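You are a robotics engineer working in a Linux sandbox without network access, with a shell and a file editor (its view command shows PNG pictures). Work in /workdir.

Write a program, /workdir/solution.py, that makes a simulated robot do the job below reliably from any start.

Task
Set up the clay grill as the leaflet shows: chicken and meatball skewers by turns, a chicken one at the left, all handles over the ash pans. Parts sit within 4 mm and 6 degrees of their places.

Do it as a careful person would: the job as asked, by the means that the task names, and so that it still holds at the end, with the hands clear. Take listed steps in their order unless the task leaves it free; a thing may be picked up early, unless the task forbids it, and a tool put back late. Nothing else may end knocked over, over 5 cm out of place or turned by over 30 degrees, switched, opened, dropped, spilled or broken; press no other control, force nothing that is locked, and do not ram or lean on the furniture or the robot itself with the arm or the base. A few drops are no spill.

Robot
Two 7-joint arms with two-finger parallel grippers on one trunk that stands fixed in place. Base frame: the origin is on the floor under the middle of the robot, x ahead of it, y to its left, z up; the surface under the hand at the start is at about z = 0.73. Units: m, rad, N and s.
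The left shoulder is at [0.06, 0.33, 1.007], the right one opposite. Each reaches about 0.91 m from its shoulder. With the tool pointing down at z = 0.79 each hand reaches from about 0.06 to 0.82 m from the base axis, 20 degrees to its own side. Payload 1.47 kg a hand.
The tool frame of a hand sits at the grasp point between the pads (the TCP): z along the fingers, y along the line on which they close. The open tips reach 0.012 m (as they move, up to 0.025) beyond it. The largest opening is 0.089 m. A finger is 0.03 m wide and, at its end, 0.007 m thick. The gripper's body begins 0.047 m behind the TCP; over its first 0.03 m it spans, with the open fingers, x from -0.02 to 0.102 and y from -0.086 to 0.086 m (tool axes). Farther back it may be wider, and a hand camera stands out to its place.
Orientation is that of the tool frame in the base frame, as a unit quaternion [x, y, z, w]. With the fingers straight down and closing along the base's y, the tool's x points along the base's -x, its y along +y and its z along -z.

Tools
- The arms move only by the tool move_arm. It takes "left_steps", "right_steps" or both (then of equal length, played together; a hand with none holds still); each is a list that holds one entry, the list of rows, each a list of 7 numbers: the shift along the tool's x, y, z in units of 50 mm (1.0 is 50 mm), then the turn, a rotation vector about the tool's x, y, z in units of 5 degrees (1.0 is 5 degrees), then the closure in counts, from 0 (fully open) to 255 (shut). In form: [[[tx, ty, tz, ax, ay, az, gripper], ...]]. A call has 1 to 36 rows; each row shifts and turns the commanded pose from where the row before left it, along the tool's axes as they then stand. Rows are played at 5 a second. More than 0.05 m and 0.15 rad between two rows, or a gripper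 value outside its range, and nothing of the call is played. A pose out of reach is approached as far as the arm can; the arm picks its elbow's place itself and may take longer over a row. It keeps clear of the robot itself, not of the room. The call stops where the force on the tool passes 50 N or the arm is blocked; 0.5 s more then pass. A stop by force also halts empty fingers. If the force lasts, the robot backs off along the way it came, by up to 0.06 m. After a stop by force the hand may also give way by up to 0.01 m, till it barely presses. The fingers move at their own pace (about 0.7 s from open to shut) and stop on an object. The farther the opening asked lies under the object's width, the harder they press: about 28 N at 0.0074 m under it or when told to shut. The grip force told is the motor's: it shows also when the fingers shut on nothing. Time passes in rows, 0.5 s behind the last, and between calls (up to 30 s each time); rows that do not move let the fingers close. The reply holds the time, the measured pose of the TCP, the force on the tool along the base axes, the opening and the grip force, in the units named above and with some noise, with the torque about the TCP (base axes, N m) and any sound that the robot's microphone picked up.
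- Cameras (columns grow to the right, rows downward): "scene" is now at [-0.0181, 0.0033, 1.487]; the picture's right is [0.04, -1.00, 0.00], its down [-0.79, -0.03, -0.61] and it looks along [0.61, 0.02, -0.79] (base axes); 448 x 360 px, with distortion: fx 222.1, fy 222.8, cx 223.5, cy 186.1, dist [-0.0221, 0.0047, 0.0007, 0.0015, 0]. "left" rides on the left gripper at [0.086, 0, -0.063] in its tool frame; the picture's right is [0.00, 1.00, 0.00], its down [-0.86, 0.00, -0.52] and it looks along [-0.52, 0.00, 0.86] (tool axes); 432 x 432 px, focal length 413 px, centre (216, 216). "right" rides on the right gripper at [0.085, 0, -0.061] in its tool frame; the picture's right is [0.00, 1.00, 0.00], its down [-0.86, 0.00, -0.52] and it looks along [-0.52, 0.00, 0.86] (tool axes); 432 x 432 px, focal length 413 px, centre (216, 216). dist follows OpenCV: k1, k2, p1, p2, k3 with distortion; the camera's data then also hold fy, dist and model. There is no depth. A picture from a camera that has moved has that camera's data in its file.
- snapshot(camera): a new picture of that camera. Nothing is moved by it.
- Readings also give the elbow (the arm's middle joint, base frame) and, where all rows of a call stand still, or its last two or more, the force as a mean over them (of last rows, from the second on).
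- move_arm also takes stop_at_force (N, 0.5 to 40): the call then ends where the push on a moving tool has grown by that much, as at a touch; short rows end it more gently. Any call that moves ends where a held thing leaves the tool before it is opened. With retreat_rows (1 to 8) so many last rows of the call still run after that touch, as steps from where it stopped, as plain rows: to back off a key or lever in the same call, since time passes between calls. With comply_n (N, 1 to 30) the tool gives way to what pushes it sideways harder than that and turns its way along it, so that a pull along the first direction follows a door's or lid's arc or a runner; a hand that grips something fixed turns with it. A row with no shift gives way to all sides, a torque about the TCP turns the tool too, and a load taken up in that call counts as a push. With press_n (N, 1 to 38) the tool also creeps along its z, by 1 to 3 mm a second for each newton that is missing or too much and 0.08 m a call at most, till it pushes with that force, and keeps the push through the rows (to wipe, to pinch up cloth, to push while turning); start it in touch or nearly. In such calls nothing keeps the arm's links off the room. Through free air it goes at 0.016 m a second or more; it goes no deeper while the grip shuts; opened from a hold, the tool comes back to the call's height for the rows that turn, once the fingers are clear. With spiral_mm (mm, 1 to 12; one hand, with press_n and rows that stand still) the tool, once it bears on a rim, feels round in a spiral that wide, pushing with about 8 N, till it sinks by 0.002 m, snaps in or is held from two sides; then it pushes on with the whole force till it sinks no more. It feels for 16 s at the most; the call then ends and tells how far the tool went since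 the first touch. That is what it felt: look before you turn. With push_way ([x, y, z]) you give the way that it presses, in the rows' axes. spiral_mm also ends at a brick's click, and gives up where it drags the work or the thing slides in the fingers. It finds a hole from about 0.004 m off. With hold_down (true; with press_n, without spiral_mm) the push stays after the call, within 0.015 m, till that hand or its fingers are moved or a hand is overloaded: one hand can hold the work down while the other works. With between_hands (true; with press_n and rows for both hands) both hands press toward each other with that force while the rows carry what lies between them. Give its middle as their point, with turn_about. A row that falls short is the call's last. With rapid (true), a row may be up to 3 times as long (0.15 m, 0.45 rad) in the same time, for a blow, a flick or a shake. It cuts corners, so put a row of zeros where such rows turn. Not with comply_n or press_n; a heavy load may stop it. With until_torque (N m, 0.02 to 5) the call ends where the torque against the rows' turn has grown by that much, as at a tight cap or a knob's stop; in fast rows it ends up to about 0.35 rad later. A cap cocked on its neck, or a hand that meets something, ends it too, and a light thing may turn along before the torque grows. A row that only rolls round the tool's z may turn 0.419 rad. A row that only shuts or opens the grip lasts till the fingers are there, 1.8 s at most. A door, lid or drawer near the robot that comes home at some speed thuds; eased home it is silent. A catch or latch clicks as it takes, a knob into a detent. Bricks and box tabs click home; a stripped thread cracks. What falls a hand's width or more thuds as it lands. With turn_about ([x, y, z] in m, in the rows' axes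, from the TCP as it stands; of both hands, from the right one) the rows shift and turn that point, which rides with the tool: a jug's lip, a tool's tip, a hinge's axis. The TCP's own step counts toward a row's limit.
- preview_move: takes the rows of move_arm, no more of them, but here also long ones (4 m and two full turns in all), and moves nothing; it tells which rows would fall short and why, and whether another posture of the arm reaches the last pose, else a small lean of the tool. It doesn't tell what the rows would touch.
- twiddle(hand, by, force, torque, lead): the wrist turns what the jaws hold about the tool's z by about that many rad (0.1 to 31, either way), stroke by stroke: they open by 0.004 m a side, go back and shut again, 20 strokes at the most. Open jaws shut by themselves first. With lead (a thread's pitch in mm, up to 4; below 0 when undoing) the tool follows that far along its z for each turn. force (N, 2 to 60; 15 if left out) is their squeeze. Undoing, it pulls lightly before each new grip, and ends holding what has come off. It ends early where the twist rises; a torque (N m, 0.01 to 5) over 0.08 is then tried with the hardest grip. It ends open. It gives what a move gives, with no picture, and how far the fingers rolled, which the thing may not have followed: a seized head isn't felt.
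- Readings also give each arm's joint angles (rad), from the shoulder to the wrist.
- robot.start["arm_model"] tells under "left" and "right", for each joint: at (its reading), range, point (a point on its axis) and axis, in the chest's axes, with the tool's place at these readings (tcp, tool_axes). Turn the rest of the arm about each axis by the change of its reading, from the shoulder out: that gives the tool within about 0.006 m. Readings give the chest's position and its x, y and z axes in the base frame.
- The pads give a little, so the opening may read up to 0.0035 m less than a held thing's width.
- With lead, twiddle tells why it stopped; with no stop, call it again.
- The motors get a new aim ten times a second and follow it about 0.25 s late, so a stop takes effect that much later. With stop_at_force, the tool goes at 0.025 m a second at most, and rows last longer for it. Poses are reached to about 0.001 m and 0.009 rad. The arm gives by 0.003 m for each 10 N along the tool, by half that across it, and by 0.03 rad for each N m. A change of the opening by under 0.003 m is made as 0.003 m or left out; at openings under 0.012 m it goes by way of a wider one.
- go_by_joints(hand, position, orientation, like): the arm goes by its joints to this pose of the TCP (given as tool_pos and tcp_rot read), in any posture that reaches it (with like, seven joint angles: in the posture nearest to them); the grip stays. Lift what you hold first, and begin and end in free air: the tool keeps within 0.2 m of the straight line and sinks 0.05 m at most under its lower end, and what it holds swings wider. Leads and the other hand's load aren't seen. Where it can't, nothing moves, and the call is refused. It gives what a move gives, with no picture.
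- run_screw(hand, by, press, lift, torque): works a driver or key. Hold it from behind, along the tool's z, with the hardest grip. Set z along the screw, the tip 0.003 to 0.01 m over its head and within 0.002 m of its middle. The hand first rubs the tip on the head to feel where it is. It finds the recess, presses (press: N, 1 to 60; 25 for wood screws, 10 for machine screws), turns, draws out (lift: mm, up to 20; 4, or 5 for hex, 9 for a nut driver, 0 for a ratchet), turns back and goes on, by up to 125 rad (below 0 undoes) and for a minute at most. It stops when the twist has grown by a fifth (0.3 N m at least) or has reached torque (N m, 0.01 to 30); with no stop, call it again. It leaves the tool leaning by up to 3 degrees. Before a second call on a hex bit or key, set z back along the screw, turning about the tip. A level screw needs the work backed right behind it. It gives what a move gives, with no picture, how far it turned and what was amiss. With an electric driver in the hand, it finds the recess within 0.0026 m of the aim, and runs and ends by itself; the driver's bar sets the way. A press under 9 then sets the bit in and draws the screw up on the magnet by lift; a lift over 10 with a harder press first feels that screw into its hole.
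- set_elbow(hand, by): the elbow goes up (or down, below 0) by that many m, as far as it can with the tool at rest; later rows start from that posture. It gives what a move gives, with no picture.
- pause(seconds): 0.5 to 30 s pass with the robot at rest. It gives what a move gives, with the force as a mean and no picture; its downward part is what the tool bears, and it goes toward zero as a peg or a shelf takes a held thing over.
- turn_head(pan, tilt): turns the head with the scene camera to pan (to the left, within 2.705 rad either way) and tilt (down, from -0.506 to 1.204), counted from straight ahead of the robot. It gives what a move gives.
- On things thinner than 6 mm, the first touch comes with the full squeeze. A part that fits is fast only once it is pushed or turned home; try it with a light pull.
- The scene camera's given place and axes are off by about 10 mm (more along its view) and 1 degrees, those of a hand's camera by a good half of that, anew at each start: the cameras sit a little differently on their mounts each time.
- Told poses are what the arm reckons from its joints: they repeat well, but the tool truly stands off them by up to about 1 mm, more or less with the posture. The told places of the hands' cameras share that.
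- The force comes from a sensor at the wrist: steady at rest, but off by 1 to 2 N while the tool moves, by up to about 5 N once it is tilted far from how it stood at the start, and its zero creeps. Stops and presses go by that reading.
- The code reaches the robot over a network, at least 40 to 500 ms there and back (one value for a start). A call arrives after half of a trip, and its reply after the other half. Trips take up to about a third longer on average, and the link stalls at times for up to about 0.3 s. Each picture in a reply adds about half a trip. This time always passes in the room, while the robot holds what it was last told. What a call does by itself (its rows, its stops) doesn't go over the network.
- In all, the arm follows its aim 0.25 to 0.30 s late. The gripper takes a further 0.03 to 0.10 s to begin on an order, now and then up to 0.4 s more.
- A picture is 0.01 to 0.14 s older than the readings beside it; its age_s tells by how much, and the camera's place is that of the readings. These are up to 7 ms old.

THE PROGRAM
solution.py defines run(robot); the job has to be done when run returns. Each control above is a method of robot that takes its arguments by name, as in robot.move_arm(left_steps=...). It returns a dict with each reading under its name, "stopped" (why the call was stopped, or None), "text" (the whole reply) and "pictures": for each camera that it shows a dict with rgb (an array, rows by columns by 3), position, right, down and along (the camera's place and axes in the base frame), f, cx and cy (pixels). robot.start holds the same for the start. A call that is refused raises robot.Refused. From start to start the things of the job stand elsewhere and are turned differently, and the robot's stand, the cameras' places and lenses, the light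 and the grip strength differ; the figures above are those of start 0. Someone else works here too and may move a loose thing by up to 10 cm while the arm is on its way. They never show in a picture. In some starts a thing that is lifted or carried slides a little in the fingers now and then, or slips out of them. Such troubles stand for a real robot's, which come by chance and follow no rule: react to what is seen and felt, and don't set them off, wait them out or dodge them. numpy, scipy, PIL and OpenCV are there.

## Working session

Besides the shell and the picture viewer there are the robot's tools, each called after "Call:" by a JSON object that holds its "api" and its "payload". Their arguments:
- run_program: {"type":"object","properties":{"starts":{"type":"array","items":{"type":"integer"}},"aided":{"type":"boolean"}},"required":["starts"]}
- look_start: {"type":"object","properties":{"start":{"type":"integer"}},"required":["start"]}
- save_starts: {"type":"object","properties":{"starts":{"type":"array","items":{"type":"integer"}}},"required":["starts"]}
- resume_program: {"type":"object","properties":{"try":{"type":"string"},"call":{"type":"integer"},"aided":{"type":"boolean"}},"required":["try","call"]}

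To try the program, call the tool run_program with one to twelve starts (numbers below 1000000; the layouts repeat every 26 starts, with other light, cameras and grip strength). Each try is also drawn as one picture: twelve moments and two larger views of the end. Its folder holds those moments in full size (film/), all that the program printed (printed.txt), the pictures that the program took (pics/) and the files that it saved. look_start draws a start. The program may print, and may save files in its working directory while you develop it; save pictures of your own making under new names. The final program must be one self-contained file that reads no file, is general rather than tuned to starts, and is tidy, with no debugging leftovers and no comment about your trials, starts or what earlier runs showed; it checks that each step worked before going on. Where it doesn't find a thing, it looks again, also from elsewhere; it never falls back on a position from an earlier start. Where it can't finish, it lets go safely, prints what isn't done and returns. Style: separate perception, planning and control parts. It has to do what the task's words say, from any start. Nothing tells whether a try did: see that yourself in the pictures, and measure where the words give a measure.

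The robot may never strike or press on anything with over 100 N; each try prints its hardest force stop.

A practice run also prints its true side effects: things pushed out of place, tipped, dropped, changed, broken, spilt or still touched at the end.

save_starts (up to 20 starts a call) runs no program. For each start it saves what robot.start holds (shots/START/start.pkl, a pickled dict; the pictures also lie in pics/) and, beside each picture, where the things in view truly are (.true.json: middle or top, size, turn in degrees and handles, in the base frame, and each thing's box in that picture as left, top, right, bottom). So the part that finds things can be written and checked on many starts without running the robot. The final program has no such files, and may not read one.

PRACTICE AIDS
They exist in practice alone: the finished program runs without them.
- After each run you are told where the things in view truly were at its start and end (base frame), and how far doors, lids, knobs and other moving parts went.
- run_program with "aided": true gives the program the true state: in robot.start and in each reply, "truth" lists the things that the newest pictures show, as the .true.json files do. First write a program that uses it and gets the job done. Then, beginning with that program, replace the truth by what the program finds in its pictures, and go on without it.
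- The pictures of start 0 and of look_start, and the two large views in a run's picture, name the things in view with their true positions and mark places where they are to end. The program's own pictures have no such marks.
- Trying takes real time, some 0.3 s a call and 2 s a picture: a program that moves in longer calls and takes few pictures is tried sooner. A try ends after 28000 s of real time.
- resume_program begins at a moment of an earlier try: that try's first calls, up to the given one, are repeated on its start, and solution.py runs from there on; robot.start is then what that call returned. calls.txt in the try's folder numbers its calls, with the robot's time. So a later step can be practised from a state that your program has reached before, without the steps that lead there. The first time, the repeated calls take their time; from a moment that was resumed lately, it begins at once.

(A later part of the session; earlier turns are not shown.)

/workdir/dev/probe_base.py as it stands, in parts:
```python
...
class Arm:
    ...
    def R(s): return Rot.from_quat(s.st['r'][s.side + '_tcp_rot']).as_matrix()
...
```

View /workdir/tmp/a.png

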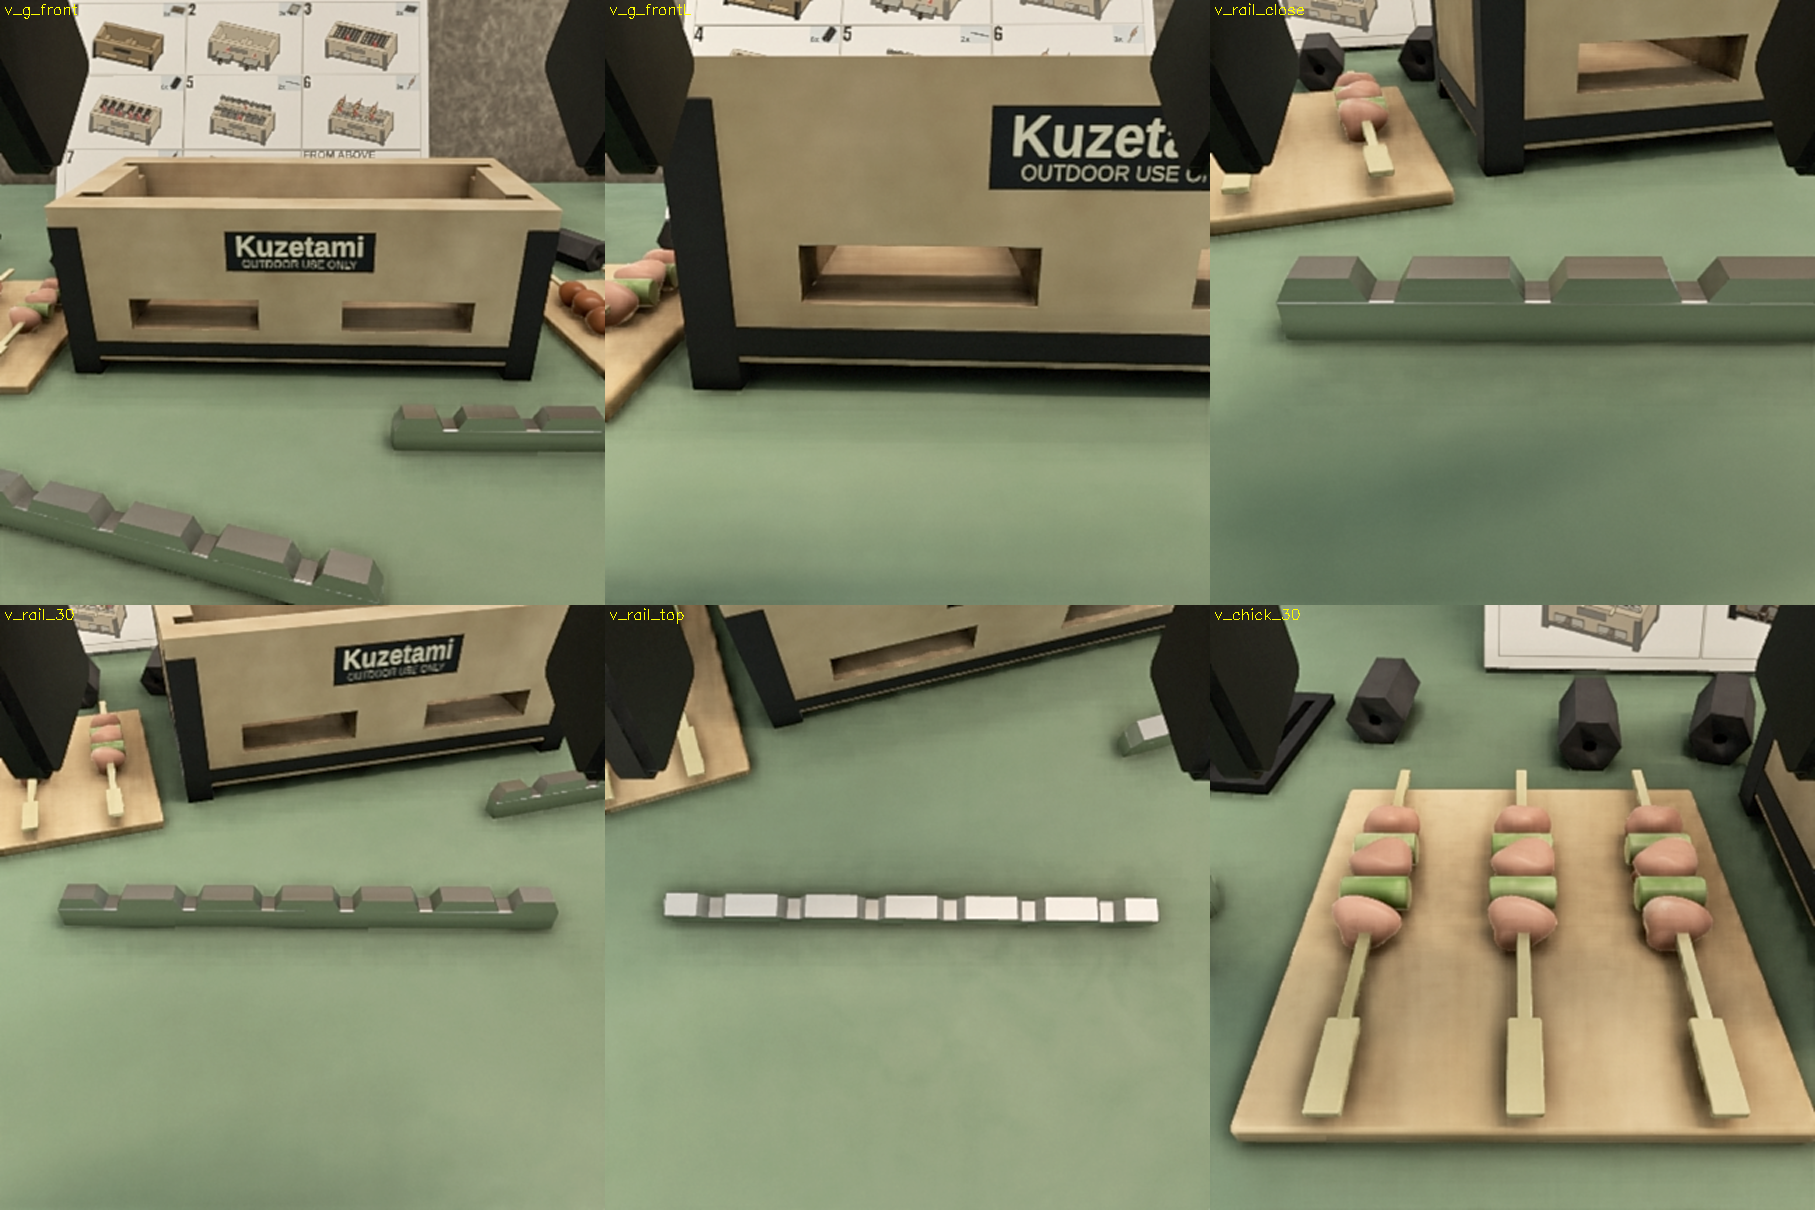

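View /workdir/tmp/b.png

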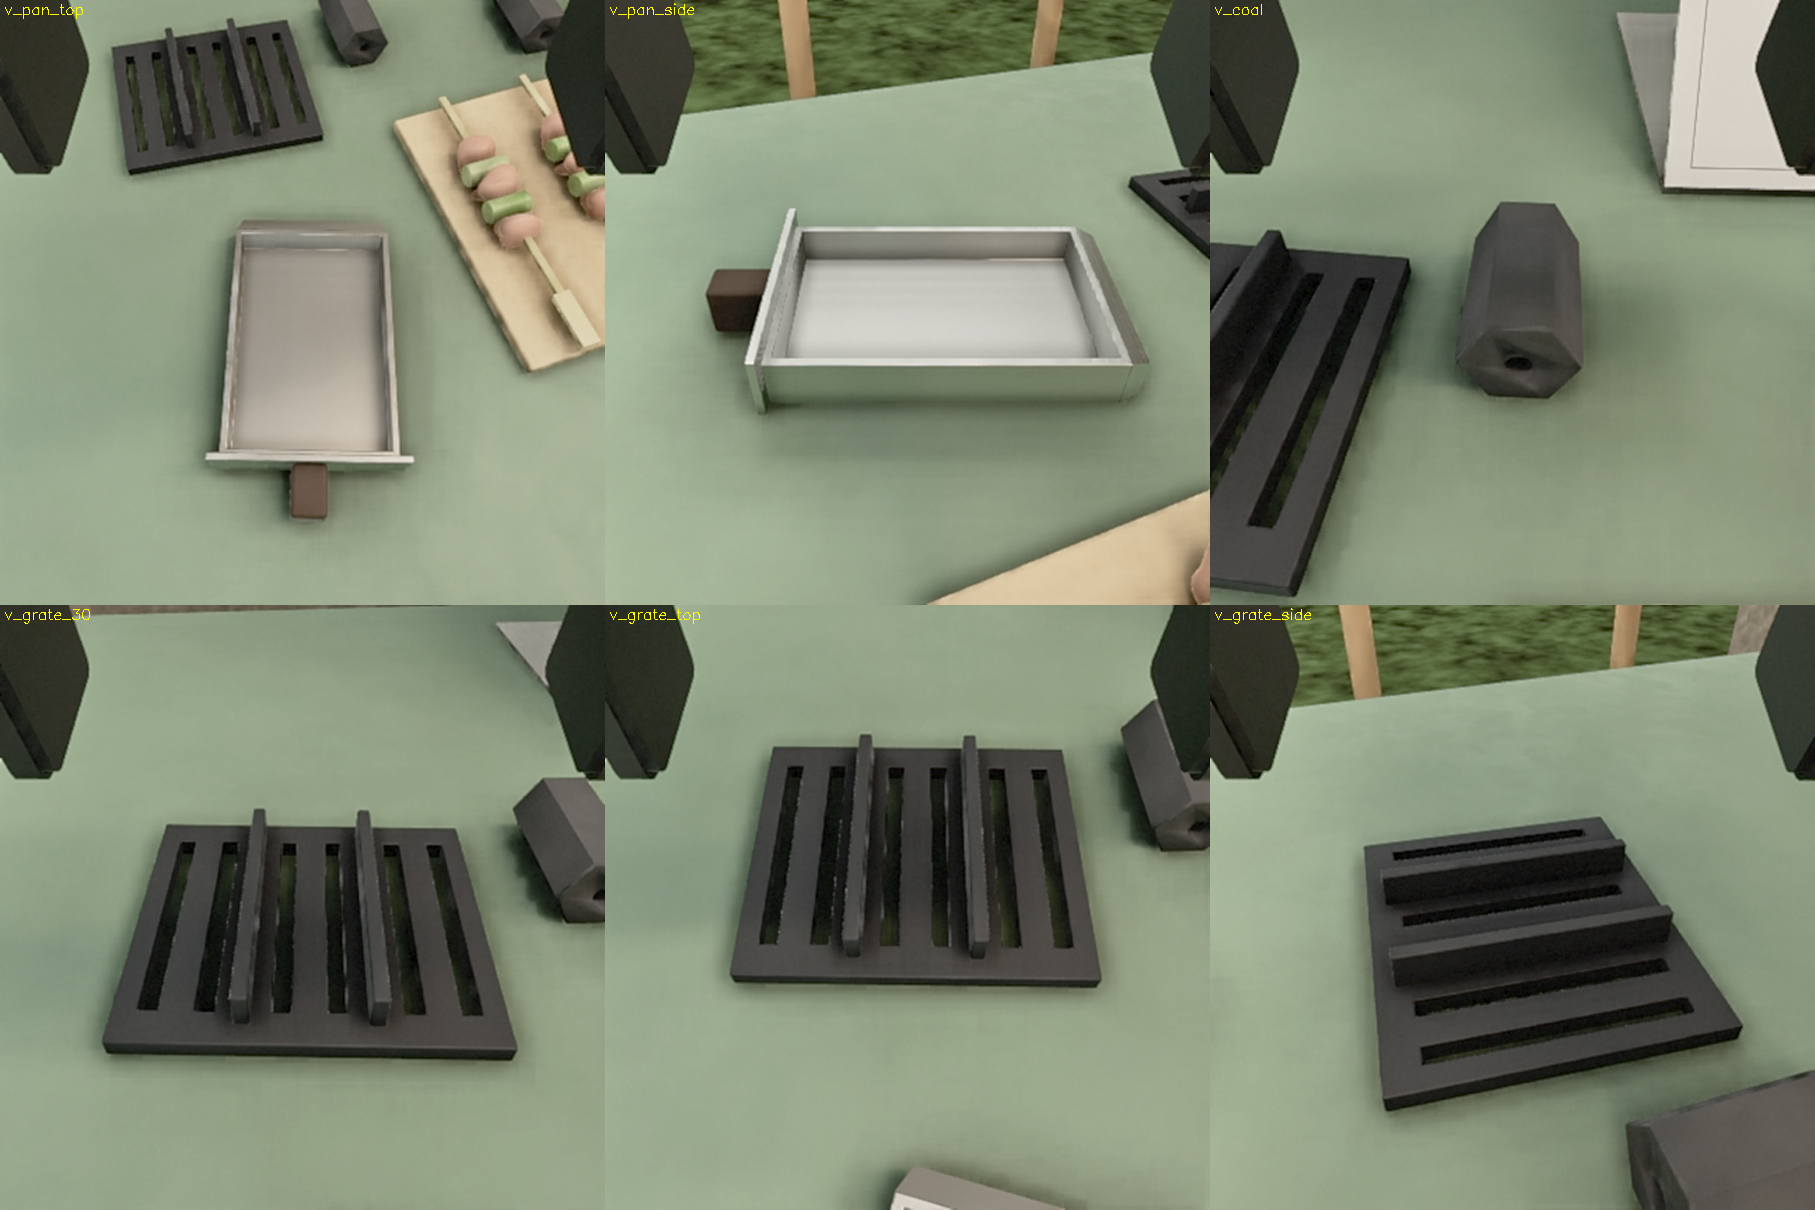

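```bash
cd /workdir
python3 -c "
import pickle,numpy as np
from scipy.spatial.transform import Rotation as Rot
np.set_printoptions(precision=4,suppress=True,linewidth=200)
for s in range(13):
    d=pickle.load(open(f'shots/{s}/start.pkl','rb'))
    o=[]
    for side in ['left','right']:
        p=d['pictures'][side]; R=Rot.from_quat(d[side+'_tcp_rot']).as_matrix(); t=np.array(d[side+'_tool_pos'])
        o+=[R.T@(p['position']-t), R.T@p['along'],p['f'],p['cx'],p['cy'], 'dist' in p]
    print(s,*o,d['chest position'],d['pictures']['scene']['f'], d['left_tool_pos'], d['right_tool_pos'])
"

```

```text
0 [ 0.086  -0.0006 -0.0628] [-0.517   0.0006  0.856 ] 412.9 216.0 216.0 False [ 0.0839  0.     -0.0604] [-0.5172  0.001   0.8558] 412.9 216.0 216.0 False [-0.0002, -0.0002, 1.007] 222.1 [0.3731, 0.1189, 1.1157] [0.4452, -0.2685, 1.0153]
1 [ 0.0859  0.0007 -0.0614] [-0.5186 -0.      0.855 ] 412.9 216.0 216.0 False [ 0.0872 -0.0004 -0.0632] [-0.5181  0.0007  0.8553] 412.9 216.0 216.0 False [0.0001, -0.0, 1.007] 227.1 [0.4434, 0.1329, 1.0321] [0.4123, -0.2109, 1.0461]
2 [ 0.0863 -0.0008 -0.0627] [-0.5168  0.0006  0.8561] 412.9 216.0 216.0 False [ 0.0855 -0.0006 -0.0629] [-0.5176  0.001   0.8556] 412.9 216.0 216.0 False [-0.0001, 0.0, 1.0071] 243.5 [0.4347, 0.157, 1.0593] [0.4099, -0.2135, 1.0349]
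3 [ 0.0858  0.0008 -0.0629] [-0.5172  0.0015  0.8559] 412.9 216.0 216.0 False [ 0.087   0.0008 -0.0629] [-0.5163  0.0022  0.8565] 412.9 216.0 216.0 False [-0.0001, -0.0001, 1.007] 208.9 [0.4174, 0.2013, 1.0734] [0.4007, -0.2323, 1.054]
4 [ 0.0857 -0.0008 -0.0629] [-0.5163  0.0005  0.8564] 412.9 216.0 216.0 False [ 0.0853 -0.0003 -0.0628] [-0.5175 -0.0005  0.8557] 412.9 216.0 216.0 False [0.0002, 0.0, 1.0069] 244.9 [0.4238, 0.1854, 1.0128] [0.4291, -0.1736, 1.0504]
5 [ 0.0855 -0.0001 -0.0628] [-0.5164 -0.0002  0.8564] 412.9 216.0 216.0 False [ 0.0855  0.0008 -0.0629] [-0.5164  0.0002  0.8563] 412.9 216.0 216.0 False [-0.0, 0.0, 1.0069] 231.9 [0.4473, 0.1177, 1.0302] [0.3417, -0.191, 1.1099]
6 [ 0.0862 -0.0008 -0.0626] [-0.519   0.0004  0.8548] 412.9 216.0 216.0 False [ 0.0852  0.0001 -0.0628] [-0.5181  0.0005  0.8554] 412.9 216.0 216.0 False [0.0, -0.0, 1.0069] 192.9 [0.4815, 0.1109, 1.0369] [0.4253, -0.1828, 1.0493]
7 [ 0.0856 -0.0002 -0.0629] [-0.5175  0.0004  0.8557] 412.9 216.0 216.0 False [ 0.0855  0.0007 -0.063 ] [-0.5166  0.0006  0.8562] 412.9 216.0 216.0 False [-0.0002, -0.0, 1.0071] 234.7 [0.3728, 0.1201, 1.0926] [0.4046, -0.2244, 1.0411]
8 [ 0.0865  0.001  -0.0628] [-0.5161 -0.0012  0.8566] 412.9 216.0 216.0 False [ 0.0873  0.0001 -0.063 ] [-0.5155 -0.0013  0.8568] 412.9 216.0 216.0 False [0.0001, -0.0, 1.007] 189.0 [0.3773, 0.1039, 1.1139] [0.4498, -0.2562, 1.0176]
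9 [ 0.087  -0.     -0.0631] [-0.5168 -0.0017  0.8561] 412.9 216.0 216.0 False [ 0.0864 -0.0006 -0.0629] [-0.5175 -0.0013  0.8558] 412.9 216.0 216.0 False [-0.0, -0.0001, 1.0071] 194.3 [0.3814, 0.0911, 1.0902] [0.4199, -0.1949, 1.0859]
10 [ 0.0869  0.0001 -0.0631] [-0.5173 -0.0006  0.8558] 412.9 216.0 216.0 False [ 0.0867 -0.0007 -0.0628] [-0.5183 -0.0007  0.8552] 412.9 216.0 216.0 False [-0.0001, 0.0, 1.0071] 204.9 [0.3819, 0.087, 1.09] [0.3519, -0.1712, 1.1031]
11 [ 0.0865  0.0007 -0.0629] [-0.517  -0.0001  0.856 ] 412.9 216.0 216.0 False [ 0.0872  0.0003 -0.0629] [-0.5174 -0.0018  0.8557] 412.9 216.0 216.0 False [0.0002, -0.0, 1.0071] 233.1 [0.4451, 0.1261, 1.0557] [0.4141, -0.2062, 1.0727]
12 [ 0.0854 -0.0004 -0.0629] [-0.517  -0.0011  0.856 ] 412.9 216.0 216.0 False [ 0.0854  0.0007 -0.0629] [-0.5174 -0.0012  0.8557] 412.9 216.0 216.0 False [-0.0002, -0.0001, 1.0072] 181.6 [0.4279, 0.1766, 1.0788] [0.5679, -0.3473, 1.0321]
```

```bash
cd /workdir; cat > dev/meas.py <<'EOF'
"""Parametric edge fitting for measuring part dimensions."""
import numpy as np, cv2, json
from scipy.spatial.transform import Rotation as Rot
from scipy.spatial import ConvexHull
from scipy.ndimage import map_coordinates
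from scipy.optimize import least_squares
np.set_printoptions(precision=4,suppress=True,linewidth=200)
def load(base):
    j=json.load(open(base+'.json')); im=cv2.imread(base+'.png')[:,:,::-1]
    R=np.array([j['right'],j['down'],j['along']]).T; R=Rot.from_matrix(R).as_matrix()
    return dict(name=base.split('/')[-1],R=R,p=np.array(j['position']),f=j['f'],c=np.array([j['cx'],j['cy']]),im=im,g=cv2.GaussianBlur(np.sqrt(im.astype(np.float32)/255)*255,(0,0),0.6))
def cam(v,cal):
    R=v['R']@Rot.from_rotvec(np.array(cal[:3])*1e-3).as_matrix(); p=v['p']+v['R']@(np.array(cal[3:6])*1e-3)
    return R,p,v['f']*(1+cal[6]*1e-3)
def proj(v,cal,P):
    R,p,f=cam(v,cal); q=(P-p)@R
    n=q[:,:2]/q[:,2:]
    if len(cal)>7: n=n*(1+cal[7]*1e-3*(n**2).sum(1,keepdims=True))
    return n*f+v['c']
def box(x0,x1,y0,y1,z0,z1): return np.array([[x,y,z] for x in (x0,x1) for y in (y0,y1) for z in (z0,z1)],float)
def loop(pts): return [(pts[i],pts[(i+1)%len(pts)]) for i in range(len(pts))]
def path(pts): return [(pts[i],pts[i+1]) for i in range(len(pts)-1)]
def rect(x0,x1,y0,y1,z): return loop([(x0,y0,z),(x1,y0,z),(x1,y1,z),(x0,y1,z)])
def boxedges(x0,x1,y0,y1,z0,z1,bottom=True):
    return rect(x0,x1,y0,y1,z1)+(rect(x0,x1,y0,y1,z0) if bottom else [])+[((x,y,z0),(x,y,z1)) for x in (x0,x1) for y in (y0,y1)]
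def occluded(P,eye,solids,eps=0.25):
    occ=np.zeros(len(P),bool)
    for s in solids:
        eq=ConvexHull(s).equations; n,d=eq[:,:3],eq[:,3]+eps
        a=P@n.T+d; b=(eye-P)@n.T
        with np.errstate(divide='ignore',invalid='ignore'): t=-a/b
        t0=np.where(b<0,t,-np.inf).max(1).clip(0); t1=np.where(b>0,t,np.inf).min(1).clip(None,1)
        occ|=t0<t1
    return occ
def world(d,P): return (P@Rot.from_euler('z',d['yaw'],degrees=True).as_matrix().T+[d['X'],d['Y'],d['Z']])*1e-3
def fingermask(uv):
    u=np.minimum(uv[:,0],432-uv[:,0]); return (u<72)&(uv[:,1]>300)
def fit(model,d,free,views,cal,calfree=(),ranges=(6,4,3,2,2,1.5),spacing=3.0,minstr=1.5,prior=None,out=None,verbose=True):
    d=dict(d); cal=np.array(cal,float); d0=dict(d)
    E,S=model(d); E=np.array(E,float)
    idx=[];ts=[]
    for i,e in enumerate(E):
        L=np.linalg.norm(e[1]-e[0]); n=max(1,int((L-2)/spacing))
        for k in range(n): idx.append(i); ts.append((1+(L-2)*(k+.5)/n)/L)
    idx=np.array(idx);ts=np.array(ts)[:,None]
    def pts(d):
        E=np.array(model(d)[0],float); return E[idx,0]*(1-ts)+E[idx,1]*ts,E[idx,1]-E[idx,0]
    for rg in ranges:
        P,T=pts(d); S=model(d)[1]; W=world(d,P); W2=world(d,P+T/np.linalg.norm(T,axis=1,keepdims=True)); obs=[]
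        for v in views:
            eye=(cam(v,cal)[1]*1e3-[d['X'],d['Y'],d['Z']])@Rot.from_euler('z',d['yaw'],degrees=True).as_matrix()
            uv=proj(v,cal,W); t=proj(v,cal,W2)-uv; t/=np.linalg.norm(t,axis=1,keepdims=True); n=t[:,::-1]*[1,-1]
            vis=~occluded(P,eye,S)&(uv>6).all(1)&(uv<426).all(1)&~fingermask(uv)
            s=np.arange(-rg-1,rg+1.01,0.25)
            q=uv[:,None,None]+s[None,:,None,None]*n[:,None,None]+np.arange(-1.5,2)[None,None,:,None]*t[:,None,None]-PIX
            pr=np.stack([map_coordinates(v['g'][:,:,c],[q[...,1],q[...,0]],order=1,mode='nearest').mean(2) for c in range(3)],-1)
            g=np.linalg.norm(pr[:,4:]-pr[:,:-4],axis=2); ss=s[2:-2]
            k=(g*np.exp(-0.5*(ss/rg)**2))[:,2:-2].argmax(1)+2; r=np.arange(len(k))
            for _ in range(3): k=np.clip(k+np.sign(g[r,np.minimum(k+1,g.shape[1]-1)]-g[r,k]).clip(0).astype(int)-np.sign(g[r,k-1]-g[r,k]).clip(0).astype(int),2,g.shape[1]-3)
            a,b,c=g[r,k-2],g[r,k],g[r,k+2]; off=ss[k]+0.5*0.5*(a-c)/np.minimum(a-2*b+c,-1e-6)
            ok=vis&(b>minstr)&(b>=a)&(b>=c)
            obs.append((ok,uv+off[:,None]*n,n,np.minimum(1,b/8)**.5,vis))
        def res(x):
            dd=dict(d); dd.update(zip(free,x)); c=cal.copy(); c[list(calfree)]=x[len(free):]
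            W=world(dd,pts(dd)[0])
            return np.concatenate([((proj(v,c,W[o[0]])-o[1][o[0]])*o[2][o[0]]).sum(1)*o[3][o[0]] for v,o in zip(views,obs)]+[[(dd[k]-d0[k])*0.05 for k in free]]+[c[list(calfree)]*0.02])
        sol=least_squares(res,[d[k] for k in free]+list(cal[list(calfree)]),loss='cauchy',f_scale=max(0.3,rg/5),diff_step=None,x_scale=1.0,max_nfev=15)
        d.update(zip(free,sol.x)); cal[list(calfree)]=sol.x[len(free):]
    if verbose:
        print('n',len(sol.fun),'med',np.median(np.abs(sol.fun)).round(3),{k:round(float(d[k]),2) for k in free},cal.round(2))
    if out:
        ims=[]
        W=world(d,pts(d)[0])
        for v,o in zip(views,obs):
            m=cv2.resize((255*(v['im'][:,:,::-1]/255.)**0.7).astype(np.uint8),None,fx=2,fy=2,interpolation=cv2.INTER_CUBIC)
            uv=proj(v,cal,W)
            for i in np.where(o[4])[0]:
                e=abs(((uv[i]-o[1][i])*o[2][i]).sum()); col=(0,255,0) if o[0][i] and e<.6 else (0,0,255)
                cv2.circle(m,tuple(np.round(((uv[i]-PIX+.5)*2-.5)*16).astype(int)),20,col,-1,cv2.LINE_AA,4)
            ims.append(m[::-1,::-1])
        ims=[ims[i] for i in out[1]]
        cv2.imwrite(out[0],np.hstack(ims))
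    return d,cal
PIX=0.5
def ray(v,cal,uv,flip=True,scale=1):
    uv=np.array(uv,float)/scale
    if flip: uv=432-uv
    R,p,f=cam(v,cal); return p,R@np.r_[(uv-v['c'])/f,1]
def tri(obs):
    A=np.zeros((3,3));b=np.zeros(3)
    for p,r in obs:
        r=r/np.linalg.norm(r); M=np.eye(3)-np.outer(r,r); A+=M;b+=M@p
    return np.linalg.solve(A,b)
def local(d,W): return (W*1e3-[d['X'],d['Y'],d['Z']])@Rot.from_euler('z',d['yaw'],degrees=True).as_matrix()
def onz(d,pr,z):
    p,r=pr; return local(d,p+r*((z+d['Z'])*1e-3-p[2])/r[2])
def onx(d,pr,x,ax=0):
    p,r=pr; a=local(d,p); b=local(d,p+r)-a; return a+b*(x-a[ax])/b[ax]
EOF
cat > dev/m1.py <<'EOF'
from meas import *
R='../runs/004_start0/v_'
V={n:load(R+n) for n in 'g_top g_30 g_topL g_30L g_side g_side2 g_front g_frontL rail_close rail_30 rail_top'.split()}
def rim(d):
    a,b,h,ia=d['a'],d['b'],d['h'],d['ia']
    E=rect(-a,a,-b,b,h)+[((s*ia,-140,h),(s*ia,140,h)) for s in(-1,1)]+[((-35,s*d['ib'],h),(35,s*d['ib'],h)) for s in(-1,1)]
    return E,[]
d=dict(X=624,Y=66,Z=730,yaw=-2,a=75,b=150,h=115,ia=53,ib=128)
vs=[V[k] for k in 'g_top g_30 g_topL g_30L g_side g_side2'.split()]
d,cal=fit(rim,d,['X','Y','yaw'],vs,np.zeros(7),range(6),ranges=(16,12,8,6))
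d,cal=fit(rim,d,['X','Y','yaw','ia','ib','a','b','h'],vs,cal,range(6),ranges=(6,4,3,2,2),out=('../tmp/a.png',[1,4]))
P=lambda n,u,v,s=2: ray(V[n],cal,(u,v),scale=s)
for nm,o in dict(ledge_in_L=[P('g_30L',1202-864,330),P('g_side',596,1277-864)],floor=[P('g_30L',1205-864,372),P('g_side',585,1325-864)],ledge_mid=[P('g_30L',1437-864,339),P('g_side',722,1511-864)],div=[P('g_30L',1503-864,316),P('g_side',776,1564-864)],pock=[P('g_30L',1059-864,490),P('g_side',282,1155-864)],pock2=[P('g_30L',1003-864,489),P('g_side',231,1166-864)]).items():
    print(nm,local(d,tri(o)))
for u,v in [(799,245),(1042,248),(802,304),(1039,306),(990,105),(990,189),(712,98),(736,327),(738,357),(741,389),(694,389)]:
    print(u,v,onx(d,P('g_frontL',u-605,v,1.4),-75))
EOF
cd dev; python3 m1.py
```

```text
n 2137 med 0.218 {'X': 624.44, 'Y': 65.82, 'yaw': -2.31} [ 0.06 -0.33 -3.66  2.98  1.4   0.91  0.  ]
n 2139 med 0.179 {'X': 624.47, 'Y': 65.8, 'yaw': -2.28, 'ia': 52.89, 'ib': 127.96, 'a': 75.09, 'b': 150.17, 'h': 114.75} [-0.21 -0.19 -4.23  2.97  1.21  1.04  0.  ]
ledge_in_L [ 51.1446 107.2995  62.8912]
floor [ 53.5957 108.7411  32.4619]
ledge_mid [53.1136 25.1529 59.5754]
div [52.5147  5.3489 74.0529]
pock [-41.9201 124.9325 127.0946]
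pock2 [-49.9824 131.4122 128.5061]
799 245 [-75.     107.2046  55.8355]
1042 248 [-75.      25.709   55.8095]
802 304 [-75.     107.457   34.6173]
1039 306 [-75.      25.085   35.2625]
990 105 [-75.      45.1969 100.794 ]
990 189 [-75.      43.9077  75.1486]
712 98 [-75.     131.6836 102.6218]
736 327 [-75.     131.7724  25.4668]
738 357 [-75.     132.2086  13.6635]
741 389 [-75.     132.3659   0.5651]
694 389 [-75.     150.1596   0.1414]
```

```bash
cd /workdir/dev; cat > m2.py <<'EOF'
from meas import *
import pickle
R='../runs/004_start0/v_'
V={n:load(R+n) for n in 'g_top g_30 g_topL g_30L g_side g_side2 g_front g_frontL rail_close rail_30 rail_top pan_30 pan_top pan_side coal grate_30 grate_top grate_side chick_30 chick_top'.split()}
def grill(d):
    g=type('o',(),d)
    a,b,h,ia,ib=g.a,g.b,g.h,g.ia,g.ib
    E=rect(-a,a,-b,b,h)
    E+=loop([(ia,g.pb,h),(g.pa,g.pb,h),(g.pa,ib,h),(-g.pa,ib,h),(-g.pa,g.pb,h),(-ia,g.pb,h),(-ia,-g.pb,h),(-g.pa,-g.pb,h),(-g.pa,-ib,h),(g.pa,-ib,h),(g.pa,-g.pb,h),(ia,-g.pb,h)])
    S=[box(-a,-ia,-b,b,10,h),box(ia,a,-b,b,10,h),box(-a,a,-g.dv,g.dv,10,g.dh),box(-a,a,-g.l0,g.l0,10,g.lh)]
    for s in(-1,1):
        E+=[((-ia,s*g.dv,g.dh),(ia,s*g.dv,g.dh)),((-ia,s*g.l0,g.lh),(ia,s*g.l0,g.lh)),((-ia,s*g.l1,g.lh),(ia,s*g.l1,g.lh))]
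        E+=loop([(-a,s*g.s0,g.sz0),(-a,s*g.s1,g.sz0),(-a,s*g.s1,g.sz1),(-a,s*g.s0,g.sz1)])
        E+=[((t*g.pa,s*ib,g.pz),(t*ia,s*ib,g.pz)) for t in(-1,1)]
        E+=[((-a-1,s*g.cy,28),(-a-1,s*g.cy,g.cz)),((-a-1,s*g.cy,0),(-a-1,s*151,0)),((-a-1,s*g.cy,g.cz),(-a-1,s*151,g.cz))]
        S+=[box(-g.pa,g.pa,s*ib,s*b,10,h),box(-a,a,s*g.pb,s*b,10,h),box(-a,a,s*ib,s*b,10,g.pz),box(-a,a,s*g.l1,s*b,10,g.lh)]
    E+=loop([(-a-.3,-g.ny,g.nz0),(-a-.3,g.ny,g.nz0),(-a-.3,g.ny,g.nz1),(-a-.3,-g.ny,g.nz1)])+[((-a-1,-130,g.bz),(-a-1,130,g.bz))]
    return E,S
d=dict(X=624.4,Y=65.8,Z=730,yaw=-2.3,a=75,b=150,h=115,ia=53,ib=128,pa=37,pb=142,pz=105,dv=5,dh=74,l0=25,l1=107,lh=60,s0=25,s1=107,sz0=35,sz1=56,cy=132,cz=103,ny=44,nz0=75,nz1=101,bz=25)
vs=[V[k] for k in 'g_top g_30 g_topL g_30L g_side g_side2 g_front g_frontL rail_close rail_30'.split()]
cal=[0,-.3,-3.7,3,1.3,1,0,0]
d,cal=fit(grill,d,[k for k in d if k not in('Z',)],vs,cal,range(8),ranges=(5,4,3,2,2,1.5),out=('../tmp/a.png',[3,7]))
pickle.dump((d,cal),open('cal0.pkl','wb'))
P=lambda n,u,v,s=1.4: ray(V[n],cal,(u%605,v%605),scale=s)
pan=dict(X=572,Y=506,Z=730,yaw=-21)
print('pan')
for nm,a,b in [('flange top R',(413,458),(746,363)),('flange top L',(206,455),(790,210)),('rim far R',(388,230),(1133,365)),('rim far L',(237,229),(1077,228)),('nose R',(387,222),(1148,362)),('nose L',(241,220),(1092,236)),('knob R',(327,517),(708,293)),('knob L',(292,517),(714,270)),('rim near R',(400,452),(766,365))]:
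    print(nm,local(pan,tri([P('pan_top',*a),P('pan_side',*b)])))
gr=dict(X=763,Y=502,Z=730,yaw=-6)
for nm,a,b in [('plate nR',(516,1051),(1384,1100)),('plate fR',(456,829),(1741,1026)),('plate fL',(167,825),(1601,818)),('ribR near top',(388,1003),(1391,957)),('ribR far top',(369,811),(1671,913)),('ribL near top',(249,1000),(1384,879))]:
    print(nm,local(gr,tri([P('grate_30',*a),P('grate_side',*b)])))
rl=dict(X=419,Y=172,Z=730,yaw=-17)
for u,v in [(1278,302),(1292,275),(1355,275),(1368,302),(1395,302),(1408,276),(1512,276),(1524,302),(1550,302),(1564,277),(1285,336)]: print(u,v,onx(rl,P('rail_close',u,v),-6))
sk=dict(X=614,Y=322,Z=730,yaw=0)
for u,v in [(1507,1113),(1543,1113),(1508,1018),(1542,1018),(1517,1016),(1531,1016),(1517,935),(1517,770),(1526,770)]: print(u,v,onz(sk,P('chick_30',u,v),20))
for u,v in [(1232,1132),(1350,790),(1690,790)]: print(u,v,onz(sk,P('chick_30',u,v),8))
EOF
python3 m2.py
```

```text
n 6085 med 0.238 {'X': 624.57, 'Y': 65.65, 'yaw': -2.27, 'a': 75.11, 'b': 150.31, 'h': 114.03, 'ia': 52.92, 'ib': 128.06, 'pa': 39.33, 'pb': 140.89, 'pz': 103.96, 'dv': 6.08, 'dh': 73.37, 'l0': 26.05, 'l1': 107.84, 'lh': 59.38, 's0': 26.1, 's1': 107.74, 'sz0': 35.79, 'sz1': 55.28, 'cy': 131.41, 'cz': 101.98, 'ny': 44.55, 'nz0': 74.7, 'nz1': 99.65, 'bz': 25.21} [-1.55 -0.89 -4.37  3.09  0.6   2.06 -1.6   1.32]
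pan
flange top R [-50.3169 -45.8194  24.7287]
flange top L [-51.1829  43.6853  24.1045]
rim far R [ 69.4921 -40.179   18.4837]
rim far L [69.1362 39.8823 17.8088]
nose R [ 74.0754 -39.7016  19.3159]
nose L [76.1709 38.4861 14.9876]
knob R [-73.7262  -8.4912  20.854 ]
knob L [-74.6794   5.9041  20.5233]
rim near R [-46.4274 -41.1551  18.8078]
plate nR [-51.6382 -59.4276   4.931 ]
plate fR [ 49.9448 -60.4293   6.0163]
plate fL [51.8553 58.0133  5.2321]
ribR near top [-45.0749 -21.9208  18.6292]
ribR far top [ 43.4229 -23.2613  19.2031]
ribL near top [-44.3225  16.6328  18.5614]
1278 302 [ -6.     137.9724  14.3132]
1292 275 [ -6.     132.1494  23.1498]
1355 275 [ -6.     115.2299  23.1198]
1368 302 [ -6.     113.0126  14.2663]
1395 302 [ -6.     105.5218  14.2522]
1408 276 [ -6.     101.0239  22.7768]
1512 276 [-6.     73.0358 22.7271]
1524 302 [-6.     69.7136 14.1849]
1550 302 [-6.     62.4927 14.1713]
1564 277 [-6.     59.0187 22.3834]
1285 336 [ -6.     138.7476   2.3161]
1507 1113 [-84.248    4.7265  20.    ]
1543 1113 [-84.2139  -4.6281  20.    ]
1508 1018 [-54.8804   4.7307  20.    ]
1542 1018 [-54.8434  -5.3319  20.    ]
1517 1016 [-54.1643   2.0656  20.    ]
1531 1016 [-54.1491  -2.09    20.    ]
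1517 935 [-21.6087   1.9981  20.    ]
1517 770 [82.1548  1.7829 20.    ]
1526 770 [82.1706 -2.397  20.    ]
1232 1132 [-84.23    80.3888   8.    ]
1350 790 [83.5411 82.0589  8.    ]
1690 790 [ 84.1588 -81.5358   8.    ]
```

View /workdir/tmp/a.png

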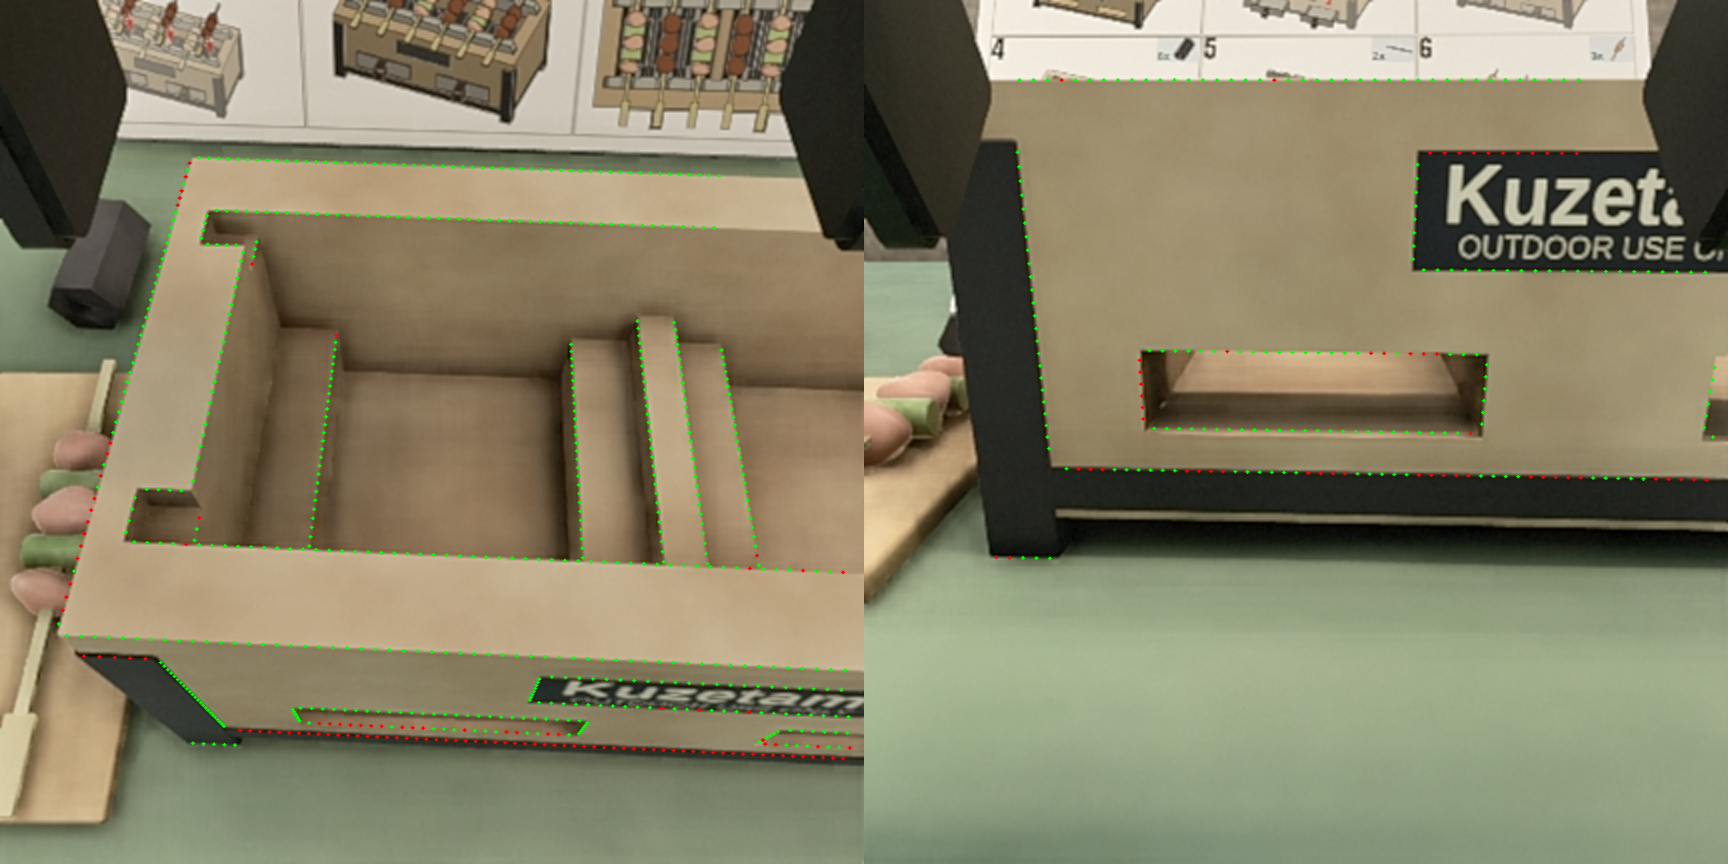

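```bash
cd /workdir/dev; cat > crop.py <<'EOF'
import cv2,numpy as np
def crops(L,out,cols=3,size=450):
    ims=[]
    for f,u,v,r,g in L:
        m=cv2.imread(f)
        if m.shape[0]==432: m=m[::-1,::-1]
        m=cv2.copyMakeBorder(m,r,r,r,r,0)[v:v+2*r,u:u+2*r]
        m=cv2.resize((255*(m/255.)**g).astype(np.uint8),(size,size),interpolation=cv2.INTER_CUBIC); ims.append(m)
    while len(ims)%cols: ims.append(np.zeros_like(ims[0]))
    cv2.imwrite(out,np.vstack([np.hstack(ims[i:i+cols]) for i in range(0,len(ims),cols)]))
EOF
python3 -c "
from crop import *
R='../runs/004_start0/v_'
crops([(R+'pan_side.png',370,255,40,1),(R+'pan_top.png',265,170,30,1),(R+'pan_side.png',105,240,60,0.7),(R+'rail_close.png',75,215,40,1),(R+'rail_30.png',380,215,30,1),(R+'grate_30.png',345,300,40,.5)],'../tmp/a.png')
"
cat > m3.py <<'EOF'
from meas import *
import pickle
R='../runs/004_start0/v_'
V={n:load(R+n) for n in 'g_top g_30 g_topL g_30L g_side g_side2 g_front g_frontL rail_close rail_30 rail_top pan_30 pan_top pan_side coal grate_30 grate_top grate_side chick_30 chick_top'.split()}
cal=[-.2,-.2,-4.2,3,1.2,1,0]
def pan(d):
    g=type('o',(),d)
    E=boxedges(g.f0,g.f1,-g.fw,g.fw,0,g.fh,False)+boxedges(g.k0,g.f0,-g.kw,g.kw,g.kz0,g.kz1,False)
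    E+=rect(g.i0,g.i1,-g.iw,g.iw,g.h)+path([(g.f1,g.w,g.h),(g.n0,g.w,g.h),(g.n0,-g.w,g.h),(g.f1,-g.w,g.h)])
    E+=path([(g.n0,g.w,g.h),(g.n1,g.nw,g.nz),(g.n1,-g.nw,g.nz),(g.n0,-g.w,g.h)])+[((g.f1,s*g.w,g.b),(g.n0,s*g.w,g.b)) for s in(-1,1)]
    E+=rect(g.i0,g.i1,-g.iw,g.iw,g.iz)
    S=[box(g.f0,g.f1,-g.fw,g.fw,0,g.fh),box(g.k0,g.f0,-g.kw,g.kw,g.kz0,g.kz1),box(g.f1,g.n0,g.iw,g.w,0,g.h),box(g.f1,g.n0,-g.w,-g.iw,0,g.h),box(g.i1,g.n0,-g.w,g.w,0,g.h),box(g.f1,g.n0,-g.w,g.w,0,g.iz)]
    return E,S
d=dict(X=572,Y=506,Z=730,yaw=-21,f0=-51.5,f1=-48.5,fw=45,fh=25,k0=-75,kw=7.5,kz0=4,kz1=21,i0=-46,i1=66,iw=37,h=18.5,w=40,n0=69,n1=75.5,nw=38,nz=16,b=0,iz=3)
vs=[V[k] for k in 'pan_top pan_side pan_30'.split()]
d,_=fit(pan,d,['X','Y','yaw'],vs,cal,ranges=(3,2))
d,_=fit(pan,d,[k for k in d if k not in('Z','X')],vs,cal,ranges=(3,2,2,1.5),spacing=2,out=('../tmp/b.png',[0,1]))
def grate(d):
    g=type('o',(),d)
    E=boxedges(-g.a,g.a,-g.b,g.b,g.z0,g.h); S=[box(-g.a,g.a,-g.b,g.b,0,g.h)]
    for s in(-1,1):
        E+=boxedges(-g.ra,g.ra,s*g.r0,s*g.r1,g.h,g.rh,False); S+=[box(-g.ra,g.ra,s*g.r0,s*g.r1,0,g.rh)]
        for c in (g.c0,g.c1,g.c2): E+=rect(-g.sa,g.sa,s*c-g.sw,s*c+g.sw,g.h)
    return E,S
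d=dict(X=763,Y=502,Z=730,yaw=-6,a=51.5,b=59.5,z0=0,h=6,ra=44,r0=17.5,r1=22.5,rh=20,c0=8,c1=28,c2=48,sa=40,sw=3)
vs=[V[k] for k in 'grate_30 grate_top grate_side pan_top'.split()]
d,_=fit(grate,d,['X','Y','yaw'],vs,cal,ranges=(4,3,2))
d,_=fit(grate,d,[k for k in d if k not in('Z',)],vs,cal,ranges=(3,3,2,2,1.5),spacing=2,out=('../tmp/c.png',[0,2]))
def rail(d):
    g=type('o',(),d); E=[];S=[box(-g.w,g.w,-g.l,g.l,0,g.n)]
    cs=[(i-2.5)*g.p for i in range(6)]
    lo=[-g.l]+[c+g.nb for c in cs]; hi=[c-g.nb for c in cs]+[g.l]; lt=[-g.lt]+[c+g.nt for c in cs]; ht=[c-g.nt for c in cs]+[g.lt]
    for a,b,c,e in zip(lo,hi,lt,ht):
        E+=rect(-g.w,g.w,c,e,g.h)+[((-g.w,a,g.n),(g.w,a,g.n)),((-g.w,b,g.n),(g.w,b,g.n))]+[((s*g.w,a,g.n),(s*g.w,c,g.h)) for s in(-1,1)]+[((s*g.w,b,g.n),(s*g.w,e,g.h)) for s in(-1,1)]
        S+=[np.array([(s*g.w,y,z) for s in(-1,1) for y,z in((a,g.n),(b,g.n),(c,g.h),(e,g.h))])]
    E+=[((s*g.w,c-g.nb,g.n),(s*g.w,c+g.nb,g.n)) for c in cs for s in(-1,1)]+[((s*g.w,t*g.l,g.n),(s*g.w,t*g.l,4)) for t in(-1,1) for s in(-1,1)]
    return E,S
d=dict(X=419,Y=172,Z=730,yaw=-17,w=6,l=140,lt=135,n=14,h=22,p=44,nb=3.6,nt=7.5)
vs=[V[k] for k in 'rail_close rail_30 rail_top g_front'.split()]
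d,_=fit(rail,d,['X','Y','yaw'],vs,cal,ranges=(4,3,2))
d,_=fit(rail,d,[k for k in d if k not in('Z',)],vs,cal,ranges=(3,3,2,2,1.5),spacing=2)
def coal(d):
    g=type('o',(),d)
    H=[(g.r,g.h/2),(g.t,g.h),(-g.t,g.h),(-g.r,g.h/2),(-g.t,0),(g.t,0)]
    E=[((-g.l,y,z),(g.l,y,z)) for y,z in H]+sum([loop([(s*g.l,y,z) for y,z in H]) for s in(-1,1)],[])
    return E,[np.array([(s*g.l,y,z) for y,z in H for s in(-1,1)])]
d=dict(X=782,Y=400,Z=730,yaw=-3,l=26,r=16.5,t=8.25,h=28.6)
vs=[V[k] for k in 'coal chick_30 g_side grate_30 grate_top pan_top'.split()]
d,_=fit(coal,d,['X','Y','yaw'],vs,cal,ranges=(4,3,2))
d,_=fit(coal,d,[k for k in d if k not in('Z',)],vs,cal,ranges=(3,3,2,2,1.5),spacing=2)
def sk(d):
    g=type('o',(),d)
    E=boxedges(g.x0,g.x1,-g.w,g.w,g.z0,g.z1)+[((a,s*g.s,g.sz),(b,s*g.s,g.sz)) for s in(-1,1) for a,b in((g.x1,-25),(62,g.x2))]+[((g.x2,-g.s,g.sz),(g.x2,g.s,g.sz))]
    return E,[box(g.x0,g.x1,-g.w,g.w,g.z0,g.z1),box(-20,55,-10,10,9,27)]
d=dict(X=614,Y=376,Z=730,yaw=0,x0=-84,x1=-54,w=5,z0=15.5,z1=20,s=2,sz=20,x2=84)
vs=[V[k] for k in 'chick_30 g_side pan_top pan_30 chick_top'.split()]
d,_=fit(sk,d,['X','Y','yaw'],vs,cal,ranges=(4,3,2),spacing=1.5)
d,_=fit(sk,d,[k for k in d if k not in('Z','X')],vs,cal,ranges=(3,2,2,1.5),spacing=1.5)
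EOF
python3 m3.py; python3 -c "
import cv2,numpy as np
a=cv2.imread('../tmp/b.png')[250:780];b=cv2.imread('../tmp/c.png')[250:750];cv2.imwrite('../tmp/b.png',np.vstack([a,b]))"
```

```text
n 1276 med 0.437 {'X': 571.46, 'Y': 505.65, 'yaw': -20.64} [-0.2 -0.2 -4.2  3.   1.2  1.   0. ]
n 1966 med 0.2 {'Y': 505.63, 'yaw': -20.6, 'f0': -51.82, 'f1': -49.14, 'fw': 44.59, 'fh': 24.33, 'k0': -73.93, 'kw': 7.81, 'kz0': 4.3, 'kz1': 20.75, 'i0': -46.04, 'i1': 66.47, 'iw': 37.08, 'h': 18.62, 'w': 40.16, 'n0': 69.45, 'n1': 77.8, 'nw': 36.73, 'nz': 14.42, 'b': 1.73, 'iz': 3.6} [-0.2 -0.2 -4.2  3.   1.2  1.   0. ]
n 2360 med 0.548 {'X': 762.96, 'Y': 501.39, 'yaw': -6.47} [-0.2 -0.2 -4.2  3.   1.2  1.   0. ]
n 3576 med 0.274 {'X': 762.78, 'Y': 501.41, 'yaw': -6.42, 'a': 51.38, 'b': 59.61, 'z0': 0.41, 'h': 6.15, 'ra': 44.86, 'r0': 17.6, 'r1': 22.68, 'rh': 19.19, 'c0': 8.59, 'c1': 27.61, 'c2': 48.83, 'sa': 40.05, 'sw': 3.02} [-0.2 -0.2 -4.2  3.   1.2  1.   0. ]
n 812 med 0.331 {'X': 418.88, 'Y': 171.68, 'yaw': -17.38} [-0.2 -0.2 -4.2  3.   1.2  1.   0. ]
n 1257 med 0.248 {'X': 419.11, 'Y': 171.6, 'yaw': -17.37, 'w': 6.16, 'l': 139.65, 'lt': 135.3, 'n': 13.34, 'h': 21.81, 'p': 44.13, 'nb': 3.54, 'nt': 7.84} [-0.2 -0.2 -4.2  3.   1.2  1.   0. ]
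n 425 med 0.331 {'X': 780.84, 'Y': 399.81, 'yaw': -3.32} [-0.2 -0.2 -4.2  3.   1.2  1.   0. ]
n 682 med 0.301 {'X': 781.31, 'Y': 399.8, 'yaw': -3.25, 'l': 25.2, 'r': 16.52, 't': 8.19, 'h': 28.49} [-0.2 -0.2 -4.2  3.   1.2  1.   0. ]
n 434 med 0.499 {'X': 613.38, 'Y': 376.25, 'yaw': -0.23} [-0.2 -0.2 -4.2  3.   1.2  1.   0. ]
n 550 med 0.121 {'Y': 375.98, 'yaw': 0.07, 'x0': -83.27, 'x1': -53.54, 'w': 5.04, 'z0': 18.9, 'z1': 18.9, 's': 2.19, 'sz': 19.08, 'x2': 84.45} [-0.2 -0.2 -4.2  3.   1.2  1.   0. ]
```

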